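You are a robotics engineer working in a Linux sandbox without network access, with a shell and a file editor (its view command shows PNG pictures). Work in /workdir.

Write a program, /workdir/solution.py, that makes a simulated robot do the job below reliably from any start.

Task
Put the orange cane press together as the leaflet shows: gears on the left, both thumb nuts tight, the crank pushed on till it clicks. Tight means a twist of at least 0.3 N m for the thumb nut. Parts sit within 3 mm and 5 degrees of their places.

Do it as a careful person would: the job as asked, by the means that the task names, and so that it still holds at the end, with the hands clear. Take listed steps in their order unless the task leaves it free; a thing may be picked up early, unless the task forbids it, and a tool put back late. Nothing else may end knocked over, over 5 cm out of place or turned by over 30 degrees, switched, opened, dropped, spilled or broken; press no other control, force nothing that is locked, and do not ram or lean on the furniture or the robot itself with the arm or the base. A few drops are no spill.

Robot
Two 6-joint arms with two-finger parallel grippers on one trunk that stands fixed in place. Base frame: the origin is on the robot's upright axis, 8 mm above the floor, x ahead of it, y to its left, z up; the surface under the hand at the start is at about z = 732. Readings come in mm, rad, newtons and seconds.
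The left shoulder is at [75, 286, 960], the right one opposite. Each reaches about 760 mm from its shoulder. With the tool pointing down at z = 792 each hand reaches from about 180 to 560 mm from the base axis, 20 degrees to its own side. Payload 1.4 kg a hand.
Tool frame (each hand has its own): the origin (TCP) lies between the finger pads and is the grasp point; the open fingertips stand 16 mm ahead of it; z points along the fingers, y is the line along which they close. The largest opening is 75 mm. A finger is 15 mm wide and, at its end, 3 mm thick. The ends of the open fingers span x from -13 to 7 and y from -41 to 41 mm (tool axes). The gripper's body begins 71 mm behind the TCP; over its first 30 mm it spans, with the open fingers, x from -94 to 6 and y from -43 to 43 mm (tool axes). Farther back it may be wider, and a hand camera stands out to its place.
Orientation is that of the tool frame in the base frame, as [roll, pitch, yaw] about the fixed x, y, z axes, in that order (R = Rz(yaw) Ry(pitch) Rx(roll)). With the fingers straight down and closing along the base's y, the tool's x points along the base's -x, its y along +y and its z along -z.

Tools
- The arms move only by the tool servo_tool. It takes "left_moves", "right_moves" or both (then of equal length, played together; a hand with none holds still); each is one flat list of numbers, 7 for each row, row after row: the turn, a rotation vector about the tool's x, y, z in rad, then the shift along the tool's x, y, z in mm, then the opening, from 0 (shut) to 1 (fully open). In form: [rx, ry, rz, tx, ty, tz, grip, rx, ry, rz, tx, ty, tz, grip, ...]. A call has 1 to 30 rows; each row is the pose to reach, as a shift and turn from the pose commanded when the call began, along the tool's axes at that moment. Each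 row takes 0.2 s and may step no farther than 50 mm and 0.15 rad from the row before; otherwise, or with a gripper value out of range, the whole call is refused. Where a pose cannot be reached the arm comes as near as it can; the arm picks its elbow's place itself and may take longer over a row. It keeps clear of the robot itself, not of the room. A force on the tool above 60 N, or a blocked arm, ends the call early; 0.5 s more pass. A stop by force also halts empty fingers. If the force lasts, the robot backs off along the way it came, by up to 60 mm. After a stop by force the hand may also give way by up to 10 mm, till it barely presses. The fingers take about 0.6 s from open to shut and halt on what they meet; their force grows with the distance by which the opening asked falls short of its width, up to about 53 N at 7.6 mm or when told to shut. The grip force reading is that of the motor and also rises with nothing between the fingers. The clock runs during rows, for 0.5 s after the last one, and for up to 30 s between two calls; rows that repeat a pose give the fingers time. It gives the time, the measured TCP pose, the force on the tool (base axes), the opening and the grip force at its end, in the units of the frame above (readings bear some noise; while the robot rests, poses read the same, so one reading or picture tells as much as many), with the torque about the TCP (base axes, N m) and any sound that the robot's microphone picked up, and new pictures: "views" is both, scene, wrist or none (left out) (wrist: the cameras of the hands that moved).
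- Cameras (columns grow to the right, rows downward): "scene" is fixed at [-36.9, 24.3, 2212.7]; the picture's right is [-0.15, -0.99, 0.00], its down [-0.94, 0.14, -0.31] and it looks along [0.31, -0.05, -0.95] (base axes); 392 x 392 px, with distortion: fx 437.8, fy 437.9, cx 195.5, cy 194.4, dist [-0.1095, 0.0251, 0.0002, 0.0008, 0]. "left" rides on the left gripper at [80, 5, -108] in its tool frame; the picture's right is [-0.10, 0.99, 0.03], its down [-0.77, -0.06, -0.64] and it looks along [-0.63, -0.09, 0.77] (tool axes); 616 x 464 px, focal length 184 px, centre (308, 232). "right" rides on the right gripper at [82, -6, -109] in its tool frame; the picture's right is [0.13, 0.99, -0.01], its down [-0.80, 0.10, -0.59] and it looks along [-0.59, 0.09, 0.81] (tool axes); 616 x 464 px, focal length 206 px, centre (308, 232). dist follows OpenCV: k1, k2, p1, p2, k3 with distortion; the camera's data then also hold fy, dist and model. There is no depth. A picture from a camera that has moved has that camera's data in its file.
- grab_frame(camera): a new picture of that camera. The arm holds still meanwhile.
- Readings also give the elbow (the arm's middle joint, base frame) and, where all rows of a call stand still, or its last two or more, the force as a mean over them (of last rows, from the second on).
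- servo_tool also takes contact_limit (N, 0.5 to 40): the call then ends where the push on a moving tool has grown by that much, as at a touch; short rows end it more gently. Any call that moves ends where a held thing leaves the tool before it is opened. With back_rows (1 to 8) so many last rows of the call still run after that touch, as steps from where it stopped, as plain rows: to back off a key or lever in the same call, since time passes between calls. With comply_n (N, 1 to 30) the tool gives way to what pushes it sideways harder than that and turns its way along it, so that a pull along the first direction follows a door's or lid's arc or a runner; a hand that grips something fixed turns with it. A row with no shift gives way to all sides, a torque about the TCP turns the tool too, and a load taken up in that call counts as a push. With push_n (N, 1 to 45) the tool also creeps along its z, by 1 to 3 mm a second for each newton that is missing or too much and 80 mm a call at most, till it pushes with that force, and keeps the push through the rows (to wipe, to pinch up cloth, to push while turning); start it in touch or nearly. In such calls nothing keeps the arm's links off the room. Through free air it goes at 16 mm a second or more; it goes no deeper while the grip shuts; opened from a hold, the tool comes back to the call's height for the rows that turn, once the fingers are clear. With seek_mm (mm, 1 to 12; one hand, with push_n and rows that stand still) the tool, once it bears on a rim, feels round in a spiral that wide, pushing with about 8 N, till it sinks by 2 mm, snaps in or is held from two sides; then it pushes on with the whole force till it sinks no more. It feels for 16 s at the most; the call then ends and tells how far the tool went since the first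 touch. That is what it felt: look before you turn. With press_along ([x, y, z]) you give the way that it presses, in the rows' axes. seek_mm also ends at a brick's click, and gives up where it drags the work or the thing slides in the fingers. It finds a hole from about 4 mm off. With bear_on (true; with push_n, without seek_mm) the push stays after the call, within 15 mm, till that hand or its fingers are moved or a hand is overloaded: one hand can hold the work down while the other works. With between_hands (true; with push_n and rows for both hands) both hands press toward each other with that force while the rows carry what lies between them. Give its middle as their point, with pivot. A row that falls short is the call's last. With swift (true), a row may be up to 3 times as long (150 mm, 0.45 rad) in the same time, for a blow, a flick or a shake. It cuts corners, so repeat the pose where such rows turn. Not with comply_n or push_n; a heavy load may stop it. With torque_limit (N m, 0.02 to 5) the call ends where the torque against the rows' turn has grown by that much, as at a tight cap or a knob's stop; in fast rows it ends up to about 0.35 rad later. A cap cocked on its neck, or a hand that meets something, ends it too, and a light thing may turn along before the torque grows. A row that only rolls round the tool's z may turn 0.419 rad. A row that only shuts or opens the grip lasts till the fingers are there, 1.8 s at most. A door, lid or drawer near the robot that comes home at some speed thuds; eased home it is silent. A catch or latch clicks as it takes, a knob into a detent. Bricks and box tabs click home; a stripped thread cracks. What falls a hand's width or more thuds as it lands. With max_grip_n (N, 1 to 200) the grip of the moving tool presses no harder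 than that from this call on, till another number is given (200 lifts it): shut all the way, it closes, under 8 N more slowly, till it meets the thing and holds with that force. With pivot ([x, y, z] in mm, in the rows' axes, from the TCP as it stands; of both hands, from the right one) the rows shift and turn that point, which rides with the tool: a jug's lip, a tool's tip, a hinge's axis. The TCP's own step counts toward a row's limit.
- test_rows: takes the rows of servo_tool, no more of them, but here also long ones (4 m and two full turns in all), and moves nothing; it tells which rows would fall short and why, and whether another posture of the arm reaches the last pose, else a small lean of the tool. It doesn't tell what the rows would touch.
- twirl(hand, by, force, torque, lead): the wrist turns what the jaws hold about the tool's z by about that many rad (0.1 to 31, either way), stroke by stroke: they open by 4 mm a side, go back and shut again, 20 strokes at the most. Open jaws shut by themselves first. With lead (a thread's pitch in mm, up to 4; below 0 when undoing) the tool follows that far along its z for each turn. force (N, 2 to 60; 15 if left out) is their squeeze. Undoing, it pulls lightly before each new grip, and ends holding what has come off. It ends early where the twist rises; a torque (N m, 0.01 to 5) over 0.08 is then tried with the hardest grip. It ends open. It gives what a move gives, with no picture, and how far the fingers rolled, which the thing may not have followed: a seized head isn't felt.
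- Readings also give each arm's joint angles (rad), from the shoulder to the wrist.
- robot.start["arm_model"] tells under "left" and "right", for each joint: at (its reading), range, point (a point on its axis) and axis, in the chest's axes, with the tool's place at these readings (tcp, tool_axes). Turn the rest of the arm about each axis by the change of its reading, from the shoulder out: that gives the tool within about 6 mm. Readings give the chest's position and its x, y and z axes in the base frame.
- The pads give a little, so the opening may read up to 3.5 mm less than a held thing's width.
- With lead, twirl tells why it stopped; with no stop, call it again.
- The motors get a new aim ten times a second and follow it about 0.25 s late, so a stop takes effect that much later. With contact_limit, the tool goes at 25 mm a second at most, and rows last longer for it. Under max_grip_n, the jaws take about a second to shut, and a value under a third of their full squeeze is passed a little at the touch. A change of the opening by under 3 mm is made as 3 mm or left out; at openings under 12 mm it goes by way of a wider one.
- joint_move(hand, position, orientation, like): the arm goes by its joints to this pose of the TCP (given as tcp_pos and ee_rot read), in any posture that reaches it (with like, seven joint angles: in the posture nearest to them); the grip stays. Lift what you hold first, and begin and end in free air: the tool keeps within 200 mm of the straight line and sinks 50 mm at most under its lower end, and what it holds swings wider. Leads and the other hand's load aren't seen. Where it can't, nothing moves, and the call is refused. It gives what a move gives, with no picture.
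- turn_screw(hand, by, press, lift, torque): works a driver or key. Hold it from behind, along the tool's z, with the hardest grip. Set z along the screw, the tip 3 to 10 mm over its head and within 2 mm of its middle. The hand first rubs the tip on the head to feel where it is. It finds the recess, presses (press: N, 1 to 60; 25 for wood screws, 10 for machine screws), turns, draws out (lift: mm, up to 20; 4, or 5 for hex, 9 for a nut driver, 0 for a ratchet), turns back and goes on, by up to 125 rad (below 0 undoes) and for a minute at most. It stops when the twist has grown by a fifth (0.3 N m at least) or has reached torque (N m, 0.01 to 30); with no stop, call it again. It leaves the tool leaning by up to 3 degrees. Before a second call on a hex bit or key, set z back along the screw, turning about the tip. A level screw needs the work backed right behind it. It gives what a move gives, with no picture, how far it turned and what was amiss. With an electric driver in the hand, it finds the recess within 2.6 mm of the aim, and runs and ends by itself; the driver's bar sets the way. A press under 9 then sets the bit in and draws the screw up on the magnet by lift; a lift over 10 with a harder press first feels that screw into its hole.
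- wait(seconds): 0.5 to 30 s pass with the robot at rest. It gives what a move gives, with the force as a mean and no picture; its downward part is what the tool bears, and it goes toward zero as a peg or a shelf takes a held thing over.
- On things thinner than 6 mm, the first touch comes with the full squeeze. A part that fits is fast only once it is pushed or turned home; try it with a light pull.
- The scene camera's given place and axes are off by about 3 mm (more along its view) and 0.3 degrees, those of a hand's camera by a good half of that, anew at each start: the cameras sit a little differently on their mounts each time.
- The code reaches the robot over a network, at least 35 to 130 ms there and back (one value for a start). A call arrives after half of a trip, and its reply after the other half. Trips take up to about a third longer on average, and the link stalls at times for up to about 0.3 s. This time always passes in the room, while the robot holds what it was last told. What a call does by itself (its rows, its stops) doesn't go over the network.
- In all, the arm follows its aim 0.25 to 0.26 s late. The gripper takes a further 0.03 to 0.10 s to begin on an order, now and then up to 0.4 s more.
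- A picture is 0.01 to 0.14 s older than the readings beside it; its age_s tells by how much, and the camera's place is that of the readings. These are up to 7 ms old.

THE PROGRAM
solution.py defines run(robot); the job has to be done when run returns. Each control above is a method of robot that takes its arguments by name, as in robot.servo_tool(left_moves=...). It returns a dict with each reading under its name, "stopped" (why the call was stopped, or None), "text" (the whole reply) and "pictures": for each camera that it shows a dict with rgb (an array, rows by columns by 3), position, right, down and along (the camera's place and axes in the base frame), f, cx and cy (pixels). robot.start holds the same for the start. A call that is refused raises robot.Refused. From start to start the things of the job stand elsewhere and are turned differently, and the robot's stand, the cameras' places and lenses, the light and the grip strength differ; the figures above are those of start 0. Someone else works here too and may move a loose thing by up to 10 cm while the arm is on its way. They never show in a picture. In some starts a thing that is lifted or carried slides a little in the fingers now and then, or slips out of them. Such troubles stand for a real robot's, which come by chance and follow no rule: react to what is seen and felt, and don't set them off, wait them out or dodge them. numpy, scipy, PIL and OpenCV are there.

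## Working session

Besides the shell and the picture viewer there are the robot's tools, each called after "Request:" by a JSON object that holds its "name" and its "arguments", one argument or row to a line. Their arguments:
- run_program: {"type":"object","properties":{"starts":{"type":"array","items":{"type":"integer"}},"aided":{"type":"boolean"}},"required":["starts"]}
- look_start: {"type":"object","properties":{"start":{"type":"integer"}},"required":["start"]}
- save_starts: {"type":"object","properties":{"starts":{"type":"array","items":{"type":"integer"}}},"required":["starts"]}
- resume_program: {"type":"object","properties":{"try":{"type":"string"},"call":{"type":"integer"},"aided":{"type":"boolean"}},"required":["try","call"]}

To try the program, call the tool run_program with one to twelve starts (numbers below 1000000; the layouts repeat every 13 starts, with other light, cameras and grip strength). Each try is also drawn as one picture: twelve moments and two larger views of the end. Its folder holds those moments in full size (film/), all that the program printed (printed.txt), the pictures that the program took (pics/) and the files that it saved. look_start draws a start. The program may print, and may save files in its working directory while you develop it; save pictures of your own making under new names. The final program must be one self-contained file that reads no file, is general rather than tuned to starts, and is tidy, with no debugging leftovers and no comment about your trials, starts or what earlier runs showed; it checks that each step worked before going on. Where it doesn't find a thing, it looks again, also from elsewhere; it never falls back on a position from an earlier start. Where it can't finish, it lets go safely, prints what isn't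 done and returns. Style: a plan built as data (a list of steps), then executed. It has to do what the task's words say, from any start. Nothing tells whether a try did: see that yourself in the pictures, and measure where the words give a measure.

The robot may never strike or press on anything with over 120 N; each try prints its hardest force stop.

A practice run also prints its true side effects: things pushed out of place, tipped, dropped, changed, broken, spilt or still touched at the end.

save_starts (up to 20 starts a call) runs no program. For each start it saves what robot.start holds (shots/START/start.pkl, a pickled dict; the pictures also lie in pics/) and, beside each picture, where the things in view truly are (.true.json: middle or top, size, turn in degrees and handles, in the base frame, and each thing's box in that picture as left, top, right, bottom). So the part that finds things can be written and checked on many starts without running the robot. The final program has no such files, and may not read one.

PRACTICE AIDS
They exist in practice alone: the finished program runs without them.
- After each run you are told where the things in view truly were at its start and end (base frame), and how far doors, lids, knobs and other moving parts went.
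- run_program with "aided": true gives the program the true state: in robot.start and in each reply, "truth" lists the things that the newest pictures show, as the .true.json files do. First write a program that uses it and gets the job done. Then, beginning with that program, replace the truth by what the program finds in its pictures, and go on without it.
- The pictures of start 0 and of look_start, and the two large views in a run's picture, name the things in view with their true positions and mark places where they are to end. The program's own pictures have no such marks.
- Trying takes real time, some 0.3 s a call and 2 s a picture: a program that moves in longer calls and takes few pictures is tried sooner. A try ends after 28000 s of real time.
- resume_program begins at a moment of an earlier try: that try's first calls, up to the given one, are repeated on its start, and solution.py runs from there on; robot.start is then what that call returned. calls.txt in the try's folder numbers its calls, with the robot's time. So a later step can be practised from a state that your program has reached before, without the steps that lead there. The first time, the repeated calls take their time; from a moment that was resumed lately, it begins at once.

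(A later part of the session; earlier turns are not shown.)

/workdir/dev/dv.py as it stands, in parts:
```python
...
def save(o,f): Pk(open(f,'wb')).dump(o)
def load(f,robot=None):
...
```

Request:
{"name": "run_program", "arguments": {
  "starts": [514,530,531,533,524,527],
  "aided": true
}}

```text
start 514: the program ran to its end; ended at 578 s after 195 calls; force stops 2, the hardest at 64 N; side effects: none; picture: runs/075_start514/film.png
truly, at the start (base frame, mm): juice pan middle [386.0, 97.0, 745.0], turned -14.0 degrees; brass bearing middle [310.0, -176.0, 745.0], turned 24.0 degrees; brass bearing middle [455.0, 50.0, 745.0], turned 164.0 degrees; white bearing middle [281.0, 274.0, 756.0], turned -137.0 degrees; white bearing middle [309.0, -282.0, 756.0], turned 104.0 degrees; black bearing middle [521.0, 228.0, 750.0], turned 9.0 degrees; black bearing middle [375.0, 289.0, 750.0], turned -45.0 degrees; green gear roller middle [457.0, -378.0, 768.0], turned 23.0 degrees; blue gear roller middle [523.0, -362.0, 768.0], turned 24.0 degrees; top plate middle [558.0, -79.0, 748.0], turned -85.0 degrees; thumb nut middle [358.0, -18.0, 742.0], turned 153.0 degrees; thumb nut middle [272.0, -123.0, 742.0], turned -135.0 degrees; press crank middle [320.0, -399.0, 745.0], turned 171.0 degrees; roller rest middle [490.0, -370.0, 744.0], turned -65.0 degrees
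truly, at the end (base frame, mm): juice pan middle [398.0, -167.0, 787.0], turned 176.0 degrees; brass bearing middle [233.0, -210.0, 745.0], turned 24.0 degrees; brass bearing middle [455.0, 50.0, 745.0], turned 164.0 degrees; white bearing middle [281.0, 274.0, 756.0], turned -137.0 degrees; white bearing middle [309.0, -282.0, 756.0], turned 104.0 degrees; black bearing middle [521.0, 228.0, 750.0], turned 9.0 degrees; black bearing middle [375.0, 289.0, 750.0], turned -45.0 degrees; green gear roller middle [457.0, -378.0, 768.0], turned 23.0 degrees; blue gear roller middle [523.0, -362.0, 768.0], turned 24.0 degrees; top plate middle [558.0, -79.0, 748.0], turned -85.0 degrees; thumb nut middle [358.0, -18.0, 742.0], turned 153.0 degrees; thumb nut middle [272.0, -123.0, 742.0], turned -135.0 degrees; press crank middle [320.0, -399.0, 745.0], turned 171.0 degrees

start 530: the program ran to its end; ended at 497 s after 188 calls; force stops 0; side effects: none; picture: runs/075_start530/film.png
truly, at the start (base frame, mm): juice pan middle [362.0, 50.0, 760.0], turned -130.0 degrees; brass bearing middle [346.0, -97.0, 759.0], turned -71.0 degrees; brass bearing middle [450.0, -324.0, 759.0], turned -16.0 degrees; white bearing middle [479.0, 38.0, 771.0], turned -81.0 degrees; white bearing middle [529.0, 335.0, 771.0], turned 131.0 degrees; black bearing middle [331.0, 247.0, 765.0], turned 82.0 degrees; black bearing middle [428.0, 323.0, 765.0], turned 17.0 degrees; green gear roller middle [561.0, -361.0, 783.0], turned -111.0 degrees; blue gear roller middle [627.0, -389.0, 783.0], turned -102.0 degrees; top plate middle [421.0, -423.0, 763.0], turned 15.0 degrees; thumb nut middle [571.0, 39.0, 757.0], turned -25.0 degrees; thumb nut middle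 [381.0, 170.0, 757.0], turned -74.0 degrees; press crank middle [651.0, 202.0, 760.0], turned 1.0 degrees; roller rest middle [594.0, -375.0, 759.0], turned -101.0 degrees; press leaflet middle [789.0, -262.0, 882.0], turned -85.0 degrees
truly, at the end (base frame, mm): juice pan middle [499.0, -139.0, 772.0], turned -84.0 degrees; brass bearing middle [345.0, -94.0, 759.0], turned -73.0 degrees; brass bearing middle [450.0, -324.0, 759.0], turned -16.0 degrees; white bearing middle [479.0, 38.0, 771.0], turned -81.0 degrees; white bearing middle [529.0, 335.0, 771.0], turned 131.0 degrees; black bearing middle [331.0, 247.0, 765.0], turned 82.0 degrees; black bearing middle [428.0, 323.0, 765.0], turned 17.0 degrees; green gear roller middle [561.0, -361.0, 783.0], turned -111.0 degrees; blue gear roller middle [627.0, -389.0, 783.0], turned -102.0 degrees; top plate middle [421.0, -423.0, 763.0], turned 15.0 degrees; thumb nut middle [571.0, 39.0, 757.0], turned -25.0 degrees; thumb nut middle [381.0, 170.0, 757.0], turned -74.0 degrees; press crank middle [651.0, 202.0, 760.0], turned 1.0 degrees; roller rest middle [594.0, -375.0, 759.0], turned -101.0 degrees; press leaflet middle [789.0, -262.0, 882.0], turned -85.0 degrees

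start 531: the program ran to its end; ended at 311 s after 121 calls; force stops 0; side effects: none; picture: runs/075_start531/film.png
truly, at the start (base frame, mm): juice pan middle [393.0, 209.0, 756.0], turned 131.0 degrees; brass bearing middle [387.0, -149.0, 755.0], turned 133.0 degrees; brass bearing middle [341.0, -75.0, 755.0], turned -46.0 degrees; white bearing middle [311.0, 384.0, 768.0], turned -151.0 degrees; white bearing middle [496.0, 243.0, 768.0], turned -91.0 degrees; black bearing middle [324.0, 108.0, 761.0], turned 124.0 degrees; black bearing middle [327.0, 320.0, 761.0], turned -104.0 degrees; green gear roller middle [525.0, -228.0, 777.0], turned -89.0 degrees; blue gear roller middle [601.0, -201.0, 777.0], turned -142.0 degrees; top plate middle [648.0, 114.0, 759.0], turned -113.0 degrees; thumb nut middle [605.0, 341.0, 753.0], turned 28.0 degrees; thumb nut middle [316.0, -24.0, 753.0], turned -99.0 degrees; press crank middle [376.0, -234.0, 756.0], turned 173.0 degrees; roller rest middle [561.0, -211.0, 753.0], turned -55.0 degrees; press leaflet middle [843.0, -285.0, 877.0], turned -81.0 degrees
truly, at the end (base frame, mm): juice pan middle [470.0, -21.0, 769.0], turned 97.0 degrees; brass bearing middle [387.0, -149.0, 755.0], turned 133.0 degrees; brass bearing middle [341.0, -75.0, 755.0], turned -46.0 degrees; white bearing middle [311.0, 384.0, 768.0], turned -151.0 degrees; white bearing middle [496.0, 243.0, 768.0], turned -91.0 degrees; black bearing middle [324.0, 108.0, 761.0], turned 124.0 degrees; black bearing middle [327.0, 320.0, 761.0], turned -104.0 degrees; green gear roller middle [525.0, -228.0, 777.0], turned -89.0 degrees; blue gear roller middle [601.0, -201.0, 777.0], turned -142.0 degrees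; top plate middle [648.0, 114.0, 759.0], turned -113.0 degrees; thumb nut middle [605.0, 341.0, 753.0], turned 28.0 degrees; thumb nut middle [316.0, -24.0, 753.0], turned -99.0 degrees; press crank middle [376.0, -234.0, 756.0], turned 173.0 degrees; roller rest middle [561.0, -211.0, 753.0], turned -55.0 degrees

start 533: the program ran to its end; ended at 399 s after 142 calls; force stops 0; side effects: none; picture: runs/075_start533/film.png
truly, at the start (base frame, mm): juice pan middle [320.0, -429.0, 743.0], turned 139.0 degrees; brass bearing middle [380.0, 180.0, 742.0], turned 132.0 degrees; brass bearing middle [427.0, 296.0, 742.0], turned -20.0 degrees; white bearing middle [366.0, 323.0, 754.0], turned -145.0 degrees; white bearing middle [362.0, -39.0, 754.0], turned 85.0 degrees; black bearing middle [561.0, 227.0, 748.0], turned 171.0 degrees; black bearing middle [480.0, -15.0, 748.0], turned 160.0 degrees; green gear roller middle [488.0, -415.0, 764.0], turned -178.0 degrees; blue gear roller middle [561.0, -435.0, 764.0], turned 180.0 degrees; top plate middle [637.0, -24.0, 746.0], turned 148.0 degrees; thumb nut middle [347.0, -132.0, 740.0], turned -89.0 degrees; thumb nut middle [291.0, -102.0, 740.0], turned 36.0 degrees; press crank middle [333.0, 48.0, 743.0], turned 126.0 degrees
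truly, at the end (base frame, mm): juice pan middle [454.0, -155.0, 755.0], turned -92.0 degrees; brass bearing middle [380.0, 180.0, 742.0], turned 132.0 degrees; brass bearing middle [427.0, 296.0, 742.0], turned -20.0 degrees; white bearing middle [366.0, 323.0, 754.0], turned -145.0 degrees; white bearing middle [362.0, -39.0, 754.0], turned 85.0 degrees; black bearing middle [561.0, 227.0, 748.0], turned 171.0 degrees; black bearing middle [480.0, -15.0, 748.0], turned 160.0 degrees; green gear roller middle [488.0, -415.0, 764.0], turned -178.0 degrees; blue gear roller middle [561.0, -435.0, 764.0], turned 180.0 degrees; top plate middle [637.0, -24.0, 746.0], turned 148.0 degrees; thumb nut middle [347.0, -132.0, 740.0], turned -89.0 degrees; press crank middle [333.0, 48.0, 743.0], turned 126.0 degrees; roller rest middle [525.0, -425.0, 741.0], turned -95.0 degrees; press leaflet middle [768.0, -394.0, 865.0], turned -105.0 degrees

start 524: the program ran to its end; ended at 345 s after 133 calls; force stops 0; side effects: none; picture: runs/075_start524/film.png
truly, at the start (base frame, mm): juice pan middle [250.0, 247.0, 751.0], turned -103.0 degrees; brass bearing middle [562.0, 362.0, 750.0], turned -164.0 degrees; brass bearing middle [245.0, -30.0, 750.0], turned 150.0 degrees; white bearing middle [459.0, 44.0, 762.0], turned -64.0 degrees; white bearing middle [475.0, 311.0, 762.0], turned 11.0 degrees; black bearing middle [370.0, 389.0, 756.0], turned -112.0 degrees; black bearing middle [437.0, 242.0, 756.0], turned -43.0 degrees; green gear roller middle [361.0, -184.0, 771.0], turned -90.0 degrees; blue gear roller middle [432.0, -172.0, 771.0], turned -104.0 degrees; top plate middle [588.0, 159.0, 754.0], turned -86.0 degrees;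 thumb nut middle [233.0, 161.0, 748.0], turned -133.0 degrees; thumb nut middle [215.0, 37.0, 748.0], turned -88.0 degrees; press crank middle [226.0, -142.0, 751.0], turned -178.0 degrees; roller rest middle [396.0, -178.0, 749.0], turned -70.0 degrees; press leaflet middle [684.0, -200.0, 873.0], turned -85.0 degrees
truly, at the end (base frame, mm): juice pan middle [353.0, 58.0, 762.0], turned -90.0 degrees; brass bearing middle [562.0, 362.0, 750.0], turned -164.0 degrees; brass bearing middle [245.0, -30.0, 750.0], turned 150.0 degrees; white bearing middle [459.0, 44.0, 762.0], turned -64.0 degrees; white bearing middle [475.0, 311.0, 762.0], turned 11.0 degrees; black bearing middle [370.0, 389.0, 756.0], turned -112.0 degrees; black bearing middle [437.0, 242.0, 756.0], turned -43.0 degrees; green gear roller middle [361.0, -184.0, 771.0], turned -90.0 degrees; blue gear roller middle [432.0, -172.0, 771.0], turned -104.0 degrees; top plate middle [588.0, 159.0, 754.0], turned -86.0 degrees; thumb nut middle [233.0, 161.0, 748.0], turned -133.0 degrees; thumb nut middle [215.0, 37.0, 748.0], turned -88.0 degrees; press crank middle [226.0, -142.0, 751.0], turned -178.0 degrees; roller rest middle [396.0, -178.0, 749.0], turned -70.0 degrees

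start 527: the program ran to its end; ended at 308 s after 126 calls; force stops 0; side effects: none; picture: runs/075_start527/film.png
truly, at the start (base frame, mm): juice pan middle [386.0, 97.0, 745.0], turned -14.0 degrees; brass bearing middle [310.0, -176.0, 745.0], turned 24.0 degrees; brass bearing middle [455.0, 50.0, 745.0], turned 164.0 degrees; white bearing middle [281.0, 274.0, 756.0], turned -137.0 degrees; white bearing middle [309.0, -282.0, 756.0], turned 104.0 degrees; black bearing middle [521.0, 228.0, 750.0], turned 9.0 degrees; black bearing middle [375.0, 289.0, 750.0], turned -45.0 degrees; green gear roller middle [457.0, -378.0, 768.0], turned 23.0 degrees; blue gear roller middle [523.0, -362.0, 768.0], turned 24.0 degrees; top plate middle [558.0, -79.0, 748.0], turned -85.0 degrees; thumb nut middle [358.0, -18.0, 742.0], turned 153.0 degrees; thumb nut middle [272.0, -123.0, 742.0], turned -135.0 degrees; press crank middle [320.0, -399.0, 745.0], turned 171.0 degrees; roller rest middle [490.0, -370.0, 744.0], turned -65.0 degrees
truly, at the end (base frame, mm): juice pan middle [400.0, -167.0, 757.0], turned -94.0 degrees; brass bearing middle [310.0, -176.0, 745.0], turned 24.0 degrees; brass bearing middle [455.0, 50.0, 745.0], turned 164.0 degrees; white bearing middle [281.0, 274.0, 756.0], turned -137.0 degrees; white bearing middle [309.0, -282.0, 756.0], turned 104.0 degrees; black bearing middle [521.0, 228.0, 750.0], turned 9.0 degrees; black bearing middle [375.0, 289.0, 750.0], turned -45.0 degrees; green gear roller middle [457.0, -378.0, 768.0], turned 23.0 degrees; blue gear roller middle [523.0, -362.0, 768.0], turned 24.0 degrees; top plate middle [558.0, -79.0, 748.0], turned -85.0 degrees; thumb nut middle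 [358.0, -18.0, 742.0], turned 153.0 degrees; thumb nut middle [272.0, -123.0, 742.0], turned -135.0 degrees; press crank middle [320.0, -399.0, 745.0], turned 171.0 degrees; roller rest middle [490.0, -370.0, 744.0], turned -65.0 degrees
```

```bash
cd /workdir && cut -c1-200 runs/075_start514/log.txt
```

```text
  /workdir/runs/075_start514
  [7-28] survey scale 0.933 [ 400. -168.  730.] thumb[ 269 -124] thumb[356 -18] top p[558 -81] green[ 452 -390] blue [ 519 -360] juice[384  97] black[523 230] black[376 294] crank[ 358 -364] brass[455
[28] juice pan t=50 cpu=23
  [28-28] best_grip right at [384.  97. 730.] turn -0 tilt 5
  [31] confirm 0.69 frame 0.69 moved [ 1.1  1.4  0.2 -0.1 -0.3  0.4] true [ 400.4 -170.2  732.8]
  [33-34] settle 0.4 [-0.   0.6  0.   0.7 -0.2  0.2] F[ 0.  1. -0.]
  [34-35] settle 0.8 [-0.2  0.1  1.   0.5 -0.1  0.2] F[-0.  0.  0.]
  [35-36] grip 0 -> 2.3
[37] juice pan t=96 cpu=29
  [38] track 74 73 fr 71 moved [-0.6  0.8  2.8 -0.3  0.1 -0.3] true [ 400.9 -170.5  728.5] tilt 0.7/0
  [40-40] weigh 1.70 +-0.48 F[-0. -0. -0.]
  [44] track 14 29 62 63 fr 57 68 moved [  8.2   4.1 -14.7   7.2   4.3   4. ] true [ 401.4 -167.6  731.2] tilt 30.9/32
  [47] track 59 62 62 63 fr 60 69 moved [ 0.4 -0.5  0.1 -0.2 -0.5 -0.3] true [ 400.6 -168.1  731.4] tilt 35.6/36
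  [47-48] settle 0.3 [ 0.8  0.4  1.  -0.2 -0.2  0.5] F[ 0.  1. -0.]
  depth 14.0 [-1.8 -1.2  0.7]
   [50] !! stopped in row 11 (right hand): the held thing left the tool; the commanded pose is now the measured one
juice pan: the right arm stopped short: stopped in row 11 (right hand): the held thing left the tool; the commanded pose is now the measured one
  [57] tried 0.34 frame 0.70 moved [0. 0. 0. 0. 0. 0.] true [ 404.9 -140.   773.9]
  [57-57] locate 0.34
  [61] tried 0.38 frame 0.59 moved [2.8 1.  0.  0.2 4.2 2.1] true [ 400.2 -141.7  773.9]
  [61-61] locate 0.38
  [65] tried 0.22 frame 0.62 moved [0. 0. 0. 0. 0. 0.] true [ 403.9 -141.   773.9]
  [65-65] locate 0.22
  [69] tried 0.41 frame 0.63 moved [-6.4 -3.3  0.5  0.  -5.5  0.2] true [ 422.7 -139.1  770. ]
  [69-69] locate 0.41
[69] juice pan t=194 cpu=46
  [71] tried 0.38 frame 0.56 moved [2.3 1.  0.2 0.1 3.3 2.1] true [ 400.9 -141.7  773.8]
  [71-71] locate 0.38
  [75] tried 0.23 frame 0.71 moved [0. 0. 0. 0. 0. 0.] true [ 403.9 -141.   774. ]
  [75-75] locate 0.23
  [79] tried 0.44 frame 0.60 moved [-7.4  3.9 -0.8  0.4 -0.2  0.3] true [ 422.  -146.2  771.2]
  [79-79] locate 0.44
  [83] tried 0.37 frame 0.68 moved [5.2 0.4 0.5 0.5 1.3 0.4] true [ 423.4 -142.8  769.9]
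  [83-83] locate 0.37
  [85] REFRAME 0.23 -> 0.63
  [85-89] settle 39.9 [ 35.6 -59.9  29.9 -10.8  -7.4  -6.7] F[  4. -12.   6.]
  [83-89] hover !! right tilt 19
   [90] !! stopped in row 6 (right hand): the force on the tool changed by as much as was asked; the commanded pose now lies on the row's line, as far along as the tool got
  [89-92] feel False off [ 36.8 -62.4  71.  -10.   -7.6  -7.4] F[-3. -3.  4.]
   [93] !! stopped in row 4 (right hand): the force on the tool passed its limit at 63 N (the readings are from after the stop); the commanded pose is now the measured one
juice pan: the right arm stopped short: stopped in row 4 (right hand): the force on the tool passed its limit at 63 N (the readings are from after the stop); the commanded pose is now the measured one
   [96] !! stopped in row 28 (right hand): the force on the tool passed its limit at 64 N (the readings are from after the stop); the commanded pose is now the measured one
juice pan: the right arm stopped short: stopped in row 28 (right hand): the force on the tool passed its limit at 64 N (the readings are from after the stop); the commanded pose is now the measured on
[98] juice pan t=277 cpu=62
  [101] tried 0.47 frame 0.52 moved [ 3.6  0.7 -1.3 -0.3 -4.3  1.7] true [ 401.  -141.4  698.4]
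  [101-101] locate 0.47
  [105] tried 0.24 frame 0.59 moved [0. 0. 0. 0. 0. 0.] true [ 404. -141.  774.]
  [105-105] locate 0.24
  [109] tried 0.34 frame 0.69 moved [0. 0. 0. 0. 0. 0.] true [ 427.9 -142.9  770.5]
  [109-109] locate 0.34
  [113] tried 0.55 frame 0.62 moved [-0.1  2.   0.7 -0.4  3.2  3.7] true [ 391.3 -143.2  769.8]
  [113-113] locate 0.55
   [119] !! stopped in row 16 (right hand): the force on the tool changed by as much as was asked; the commanded pose now lies on the row's line, as far along as the tool got
  [121-122] grip 20 -> 20.5
juice pan: the fingers did not get to the juice pan
[123] juice pan t=374 cpu=77
  [125] tried 0.38 frame 0.70 moved [ 2.4  0.7 -0.5 -0.8  0.8  0.3] true [ 408.3 -168.6  764.5]
  [125-125] locate 0.38
  [129] tried 0.21 frame 0.58 moved [0. 0. 0. 0. 0. 0.] true [ 411. -168.  764.]
  [129-129] locate 0.21
  [133] tried 0.36 frame 0.70 moved [ 1.4  0.3  0.3 -0.1  0.3 -0.2] true [ 409.5 -168.2  763.7]
  [133-133] locate 0.36
  [137] tried 0.37 frame 0.55 moved [-4.3  3.4 -0.2  0.  -0.4  0.5] true [ 433.  -173.1  760.6]
  [137-137] locate 0.37
  [123-137] check_seat off [-22.3   3.4   3.3   0.   -0.4   0.5] truth [411.0, -168.0, 787.0] 176.0 40
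  [141-145] settle 2.2 [-0.8  3.3  2.   0.9  0.2  0.2] F[-0.  1.  2.]
  [137-145] hover !! right tilt 12
  [145-146] feel True off [10.6 10.5 10.3  3.3 -2.3  0.3] F[-0.  2.  8.]
  [146-151] settle 9.6 [-19.3  13.6  -4.5  -3.6  -3.2   0.1] F[0. 1. 8.]
  [151-156] settle 39.0 [-23.4  14.5  -2.4  -4.5  -4.3  -0.5] F[-1.  0.  6.]
  [158-159] grip 75 -> 75.1
  [160] tried 0.35 frame 0.69 moved [0. 0. 0. 0. 0. 0.] true [ 408.9 -167.8  760.5]
  [160-160] locate 0.35
  [164] tried 0.25 frame 0.51 moved [0. 0. 0. 0. 0. 0.] true [ 398. -167.  764.]
  [164-164] locate 0.25
  [168] tried 0.40 frame 0.72 moved [ 0.3  0.4  0.2 -0.6 -6.4 -0.2] true [ 416.9 -168.9  760.4]
  [168-168] locate 0.40
  [172] tried 0.11 frame 0.52 moved [0. 0. 0. 0. 0. 0.] true [ 398. -167.  764.]
  [172-172] locate 0.11
  [172-195] survey scale 0.926 [ 397. -170.  732.] thumb[ 267 -125] thumb[354 -20] top p[554 -82] green[ 455 -387] blue [ 516 -360] black[520 226] black[374 288] crank[ 356 -364] brass[453  47] white[
  [157-195] check_seat off [0. 0. 0. 0. 0. 0.] truth [398.0, -167.0, 787.0] 176.0 40
END 195 578.3 119 MB 437
```

```bash
cd /workdir/runs/075_start514/raw; python3 - <<'E'
from PIL import Image, ImageDraw
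fs=[38,44,47,57,61,65,69,79,85,113,133,168]
W=Image.new('RGB',(616*3,464*4))
for i,n in enumerate(fs):
    im=Image.open(f'{n}.png').convert('RGB').rotate(180); ImageDraw.Draw(im).text((5,5),str(n),fill=(255,255,0)); W.paste(im,(616*(i%3),464*(i//3)))
W.save('/tmp/m.png')
import pickle
L,A=pickle.load(open('../L.pkl','rb'))
for l in L:
    if 36<=l[0]<=57 or 83<=l[0]<=98:
        o=l[3]; print(l[0],l[1],len(l[2].get('right_moves',[]))//7,len(l[2].get('left_moves',[]))//7,o.get('right_gripper_width'),o.get('right_wrist_force'),o.get('right_tcp_pos'),(o.get('stopped') or '')[:60],[(x['centre'],x['yaw'],x['tilt']) for x in o.get('truth') or () if x['name']=='juice pan' and l[1]=='grab_frame'])
E
cd /workdir; for s in 530 531 533 524 527; do echo == $s; grep -vE "locate|track" runs/075_start$s/log.txt | sed -n '/check_seat/,$p' | cut -c1-150; done
```

```text
36 servo_tool 3 0 2.3 [0.2, -0.4, 1.0] [371.7, 59.9, 761.2]  []
37 servo_tool 7 0 2.3 [0.0, 0.6, -1.8] [370.2, 60.7, 822.3]  []
38 grab_frame 0 0 None None None  [([386.0, 99.0, 805.0], -14.0, 0)]
39 servo_tool 30 0 1.8 [0.6, 0.9, -0.8] [342.6, -136.3, 955.1]  []
40 servo_tool 14 0 1.8 [-0.4, -0.3, -0.1] [331.2, -158.4, 903.5]  []
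41 servo_tool 0 30 1.8 [-1.0, -0.9, -0.9] [331.2, -158.4, 903.5]  []
42 servo_tool 0 2 1.6 [-0.9, 0.0, 0.5] [331.2, -158.4, 903.5]  []
43 grab_frame 0 0 None None None  [([390.0, -163.0, 905.0], -89.0, 32)]
44 grab_frame 0 0 None None None  [([390.0, -163.0, 905.0], -89.0, 32)]
45 servo_tool 8 0 1.6 [0.2, -0.7, 0.1] [322.3, -159.3, 904.8]  []
46 grab_frame 0 0 None None None  [([381.0, -170.0, 913.0], -94.0, 36)]
47 grab_frame 0 0 None None None  [([381.0, -170.0, 912.0], -94.0, 36)]
48 servo_tool 3 0 1.6 [0.0, 1.2, -0.4] [321.9, -155.8, 903.4]  []
49 servo_tool 8 0 1.6 [-1.8, -1.2, 0.7] [318.3, -161.9, 885.9]  []
50 servo_tool 19 0 0.0 [-0.2, 0.5, 0.8] [321.9, -157.7, 858.9] stopped in row 11 (right hand): the held thing left the tool []
51 joint_move 0 0 0.0 [-0.2, -0.8, -0.5] [321.9, -157.7, 858.9]  []
52 joint_move 0 0 0.0 [0.2, 0.6, -0.2] [321.9, -157.7, 858.9]  []
53 servo_tool 4 0 12.1 [-0.6, 0.1, -0.1] [321.9, -157.6, 859.0]  []
54 servo_tool 0 30 12.1 [-0.8, 0.3, 0.7] [321.9, -157.5, 859.0]  []
55 servo_tool 0 2 12.1 [0.3, 1.0, -0.2] [321.9, -157.6, 859.0]  []
56 servo_tool 21 0 74.9 [1.8, 0.0, 6.5] [416.1, -103.9, 866.0]  []
57 grab_frame 0 0 None None None  [([405.0, -140.0, 797.0], -178.0, 90)]
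83 grab_frame 0 0 None None None  [([404.0, -141.0, 797.0], -178.0, 90)]
84 servo_tool 5 0 19.6 [1.5, -24.5, 20.3] [350.5, -206.3, 846.9]  []
85 grab_frame 0 0 None None None  [([404.0, -141.0, 797.0], -178.0, 90)]
86 servo_tool 3 0 19.6 [2.2, -15.0, 8.7] [351.0, -209.7, 847.8]  []
87 servo_tool 3 0 19.6 [2.0, -12.8, 7.2] [351.0, -210.0, 847.8]  []
88 servo_tool 3 0 19.6 [3.7, -11.1, 8.4] [350.8, -209.8, 847.8]  []
89 servo_tool 3 0 19.6 [3.7, -12.4, 5.5] [350.8, -209.8, 847.8]  []
90 servo_tool 25 0 19.4 [-1.7, -4.8, 3.4] [352.1, -212.3, 848.8] stopped in row 6 (right hand): the force on the tool changed []
91 joint_move 0 0 19.3 [-1.7, -5.5, 2.9] [352.1, -212.3, 848.8]  []
92 joint_move 0 0 19.1 [-2.7, -3.4, 3.9] [352.2, -212.4, 849.0]  []
93 servo_tool 13 0 20.3 [-3.0, -4.4, 6.4] [352.6, -212.3, 847.7] stopped in row 4 (right hand): the force on the tool passed  []
94 joint_move 0 0 20.0 [-1.7, -4.1, 5.0] [352.6, -212.3, 848.0]  []
95 joint_move 0 0 19.8 [-1.9, -3.5, 3.9] [352.8, -212.6, 848.2]  []
96 servo_tool 30 0 15.8 [0.4, 4.8, 2.7] [352.3, -218.1, 854.0] stopped in row 28 (right hand): the force on the tool passed []
97 joint_move 0 0 15.8 [0.6, 4.6, 1.5] [352.1, -217.7, 853.8]  []
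98 joint_move 0 0 15.7 [0.6, 3.0, 2.3] [352.1, -216.9, 853.6]  []
== 530
  [147-160] check_seat off [0.1 0.7 0.5 0.2 1.6 0.1] truth [502.0, -139.0, 772.0] -84.0 0
  [164-165] settle 0.7 [-0.5 -1.1 -1.  -0.2 -0.4 -0.2] F[ 1.  1. -0.]
  [160-165] hover !! right tilt 20
  [165-166] feel True off [-3.9 -1.5 -2.4 -0.2  0.5  0. ] F[-1.  0.  2.]
  [166-167] settle 0.9 [ 1.1 -0.1  1.9  0.3  1.2 -0.2] F[ 1. -1. -1.]
  [167-172] settle 1.5 [-0.9  0.1  1.4  0.3  1.9 -0.7] F[1. 0. 0.]
  [174-175] grip 75 -> 74.9
  [176] tried 0.72 frame 0.73 moved [-1.4  1.  -0.3 -0.2 -0.8 -0.1] true [ 500.6 -139.9  749.1]
  [179] tried 0.63 frame 0.55 moved [-3.1  1.2  0.3  0.2  2.1  0.2] true [ 501.8 -139.9  748.5]
  [184] tried 0.66 frame 0.68 moved [-1.3  2.1  0.2  0.4 -0.8  0.3] true [ 500.6 -140.9  748.6]
  [188] tried 0.62 frame 0.57 moved [-4.   0.5  0.3 -0.1  1.4  0.2] true [ 502.7 -139.1  748.5]
  [173-188] check_seat off [-4.   0.5  0.3 -0.1  1.4  0.2] truth [499.0, -139.0, 772.0] -84.0 0
END 188 496.6 94 MB 406
== 531
  [77-95] check_seat off [ 3.6 -0.2 -0.3  0.2 -0.4  0.2] truth [475.0, -21.0, 769.0] 97.0 0
  [97-98] settle 0.6 [ 0.9  0.7  1.3  0.1 -0.8  0.2] F[ 1.  1. -0.]
  [95-98] hover !! right tilt 20
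  [98-99] feel True off [-3.6 -2.2 -1.8 -0.3  0.6 -0.2] F[0. 0. 1.]
  [99-101] settle 0.8 [0.9 0.6 0.6 0.5 1.2 0.1] F[ 1. -0. -0.]
  [101-106] settle 1.3 [-0.2  0.6  1.6  0.8  1.9 -0.4] F[ 2.  1. -0.]
  [108-109] grip 75 -> 75.1
  [110] tried 0.78 frame 0.75 moved [-1.9  0.3 -0.2  0.7  0.2  0.3] true [471.9 -21.  744.2]
  [114] tried 0.71 frame 0.70 moved [-2.2 -0.6  0.4  0.2  2.6 -1.1] true [471.6 -20.2 743.6]
  [118] tried 0.78 frame 0.73 moved [-2.3  0.4 -0.1  1.   0.5  0.3] true [472.2 -20.9 744.1]
  [121] tried 0.73 frame 0.78 moved [-2.3 -0.6 -0.4 -0.3  0.8 -0.4] true [472.  -20.2 744.4]
  [107-121] check_seat off [-2.3 -0.6 -0.4 -0.3  0.8 -0.4] truth [470.0, -21.0, 769.0] 97.0 0
END 121 310.4 63 MB 399
== 533
  [95-113] check_seat off [ 4.  -0.8  2.9 -0.5 -2.7  1. ] truth [458.0, -156.0, 755.0] -92.0 0
  [117-118] settle 0.7 [ 1.   0.1 -0.3  0.  -0.4 -0.2] F[ 2.  1. -1.]
  [113-118] hover !! right tilt 12
  [118-119] feel True off [-4.3 -0.9 -2.  -0.2  0.3  0.2] F[0. 1. 2.]
  [119-121] settle 0.7 [ 1.4  0.4  0.9 -0.   0.8 -0.1] F[ 1. -0. -1.]
  [121-126] settle 3.0 [-1.8 -0.1  1.5  0.4  1.  -0. ] F[2. 1. 0.]
  [128-129] grip 75 -> 75.0
  [130] tried 0.63 frame 0.65 moved [-2.8 -0.9 -0.3 -0.3  0.8 -0.1] true [ 456.7 -154.4  731.5]
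  [134] tried 0.56 frame 0.70 moved [-1.7 -2.1 -0.7 -0.6  0.7 -1.5] true [ 455.6 -153.1  731.9]
  [138] tried 0.76 frame 0.68 moved [-1.7 -1.2 -0.1 -0.3  0.2 -0.1] true [ 455.7 -154.   731.2]
  [142] tried 0.62 frame 0.69 moved [-1.   1.2  0.5 -0.1 11.4  0. ] true [ 441.5 -155.5  727.4]
  [127-142] check_seat off [10.   1.2  4.  -0.1 11.4  0. ] truth [454.0, -155.0, 755.0] -92.0 0
END 142 399.4 75 MB 401
== 524
  [93-107] check_seat off [ 1.3 -0.3  0.1  1.   0.3  1.3] truth [355.0, 58.0, 762.0] -90.0 0
  [110-111] settle 0.7 [ 0.9 -0.3 -2.8 -0.1 -0.8  0. ] F[0. 0. 0.]
  [107-111] hover !! left tilt 4
  [111-112] feel True off [-3.2  1.7 -1.1  0.   0.4  0.1] F[ 0. -0.  2.]
  [112-114] settle 0.9 [-0.7 -1.4 -1.1  0.1  0.4  0. ] F[1. 0. 0.]
  [114-117] settle 0.8 [-0.  -0.7 -0.3 -0.6  1.2  0.5] F[-0.  0.  1.]
  [119-120] grip 75 -> 74.8
  [121] tried 0.72 frame 0.68 moved [-0.9 -1.3  0.  -0.1  0.1  1.5] true [353.9  59.2 738.9]
  [124] tried 0.77 frame 0.74 moved [-1.3 -1.5 -0.2 -0.7  0.3  1.2] true [354.2  59.2 739.1]
  [128] tried 0.57 frame 0.68 moved [-1.6 -0.7 -0.3 -0.3  0.6  0. ] true [354.5  58.5 739.3]
  [133] tried 0.71 frame 0.74 moved [-1.5 -1.  -0.2  0.1  1.1  1.8] true [354.2  58.9 739.1]
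  [118-133] check_seat off [-1.5 -1.  -0.2  0.1  1.1  1.8] truth [353.0, 58.0, 762.0] -90.0 0
END 133 344.8 68 MB 406
== 527
  [84-99] check_seat off [ 0.1 -0.2  0.1  0.1  3.  -0. ] truth [404.0, -168.0, 757.0] -94.0 0
  [101-102] settle 0.8 [-1.1 -0.  -0.2 -0.   0.4 -0.2] F[ 0. -0. -1.]
  [99-102] hover !! right tilt 12
  [102-103] feel True off [-3.3 -1.6 -2.1 -0.2  0.4  0.1] F[0. 0. 1.]
  [103-105] settle 0.5 [ 0.1 -0.2  0.   0.   0.7 -0.3] F[-0.  1. -0.]
  [105-110] settle 2.9 [-1.7  1.2  0.5  0.3  1.2 -0.2] F[ 1. -0.  0.]
  [112-113] grip 75 -> 74.3
  [114] tried 0.75 frame 0.66 moved [-1.2 -0.5  0.1  0.2  0.   0. ] true [ 401.2 -166.5  734. ]
  [118] tried 0.68 frame 0.69 moved [-2.1 -0.6  0.3  0.6  1.4 -0.5] true [ 401.8 -166.3  733.8]
  [122] tried 0.60 frame 0.70 moved [-2.3 -0.3  0.1 -0.2 -2.   0.1] true [ 402.7 -166.9  734. ]
  [126] tried 0.64 frame 0.65 moved [-2.9  0.5 -0.   0.2  2.1  0.3] true [ 402.4 -167.6  734.1]
  [111-126] check_seat off [-2.9  0.5 -0.   0.2  2.1  0.3] truth [400.0, -167.0, 757.0] -94.0 0
END 126 307.7 67 MB 399
```

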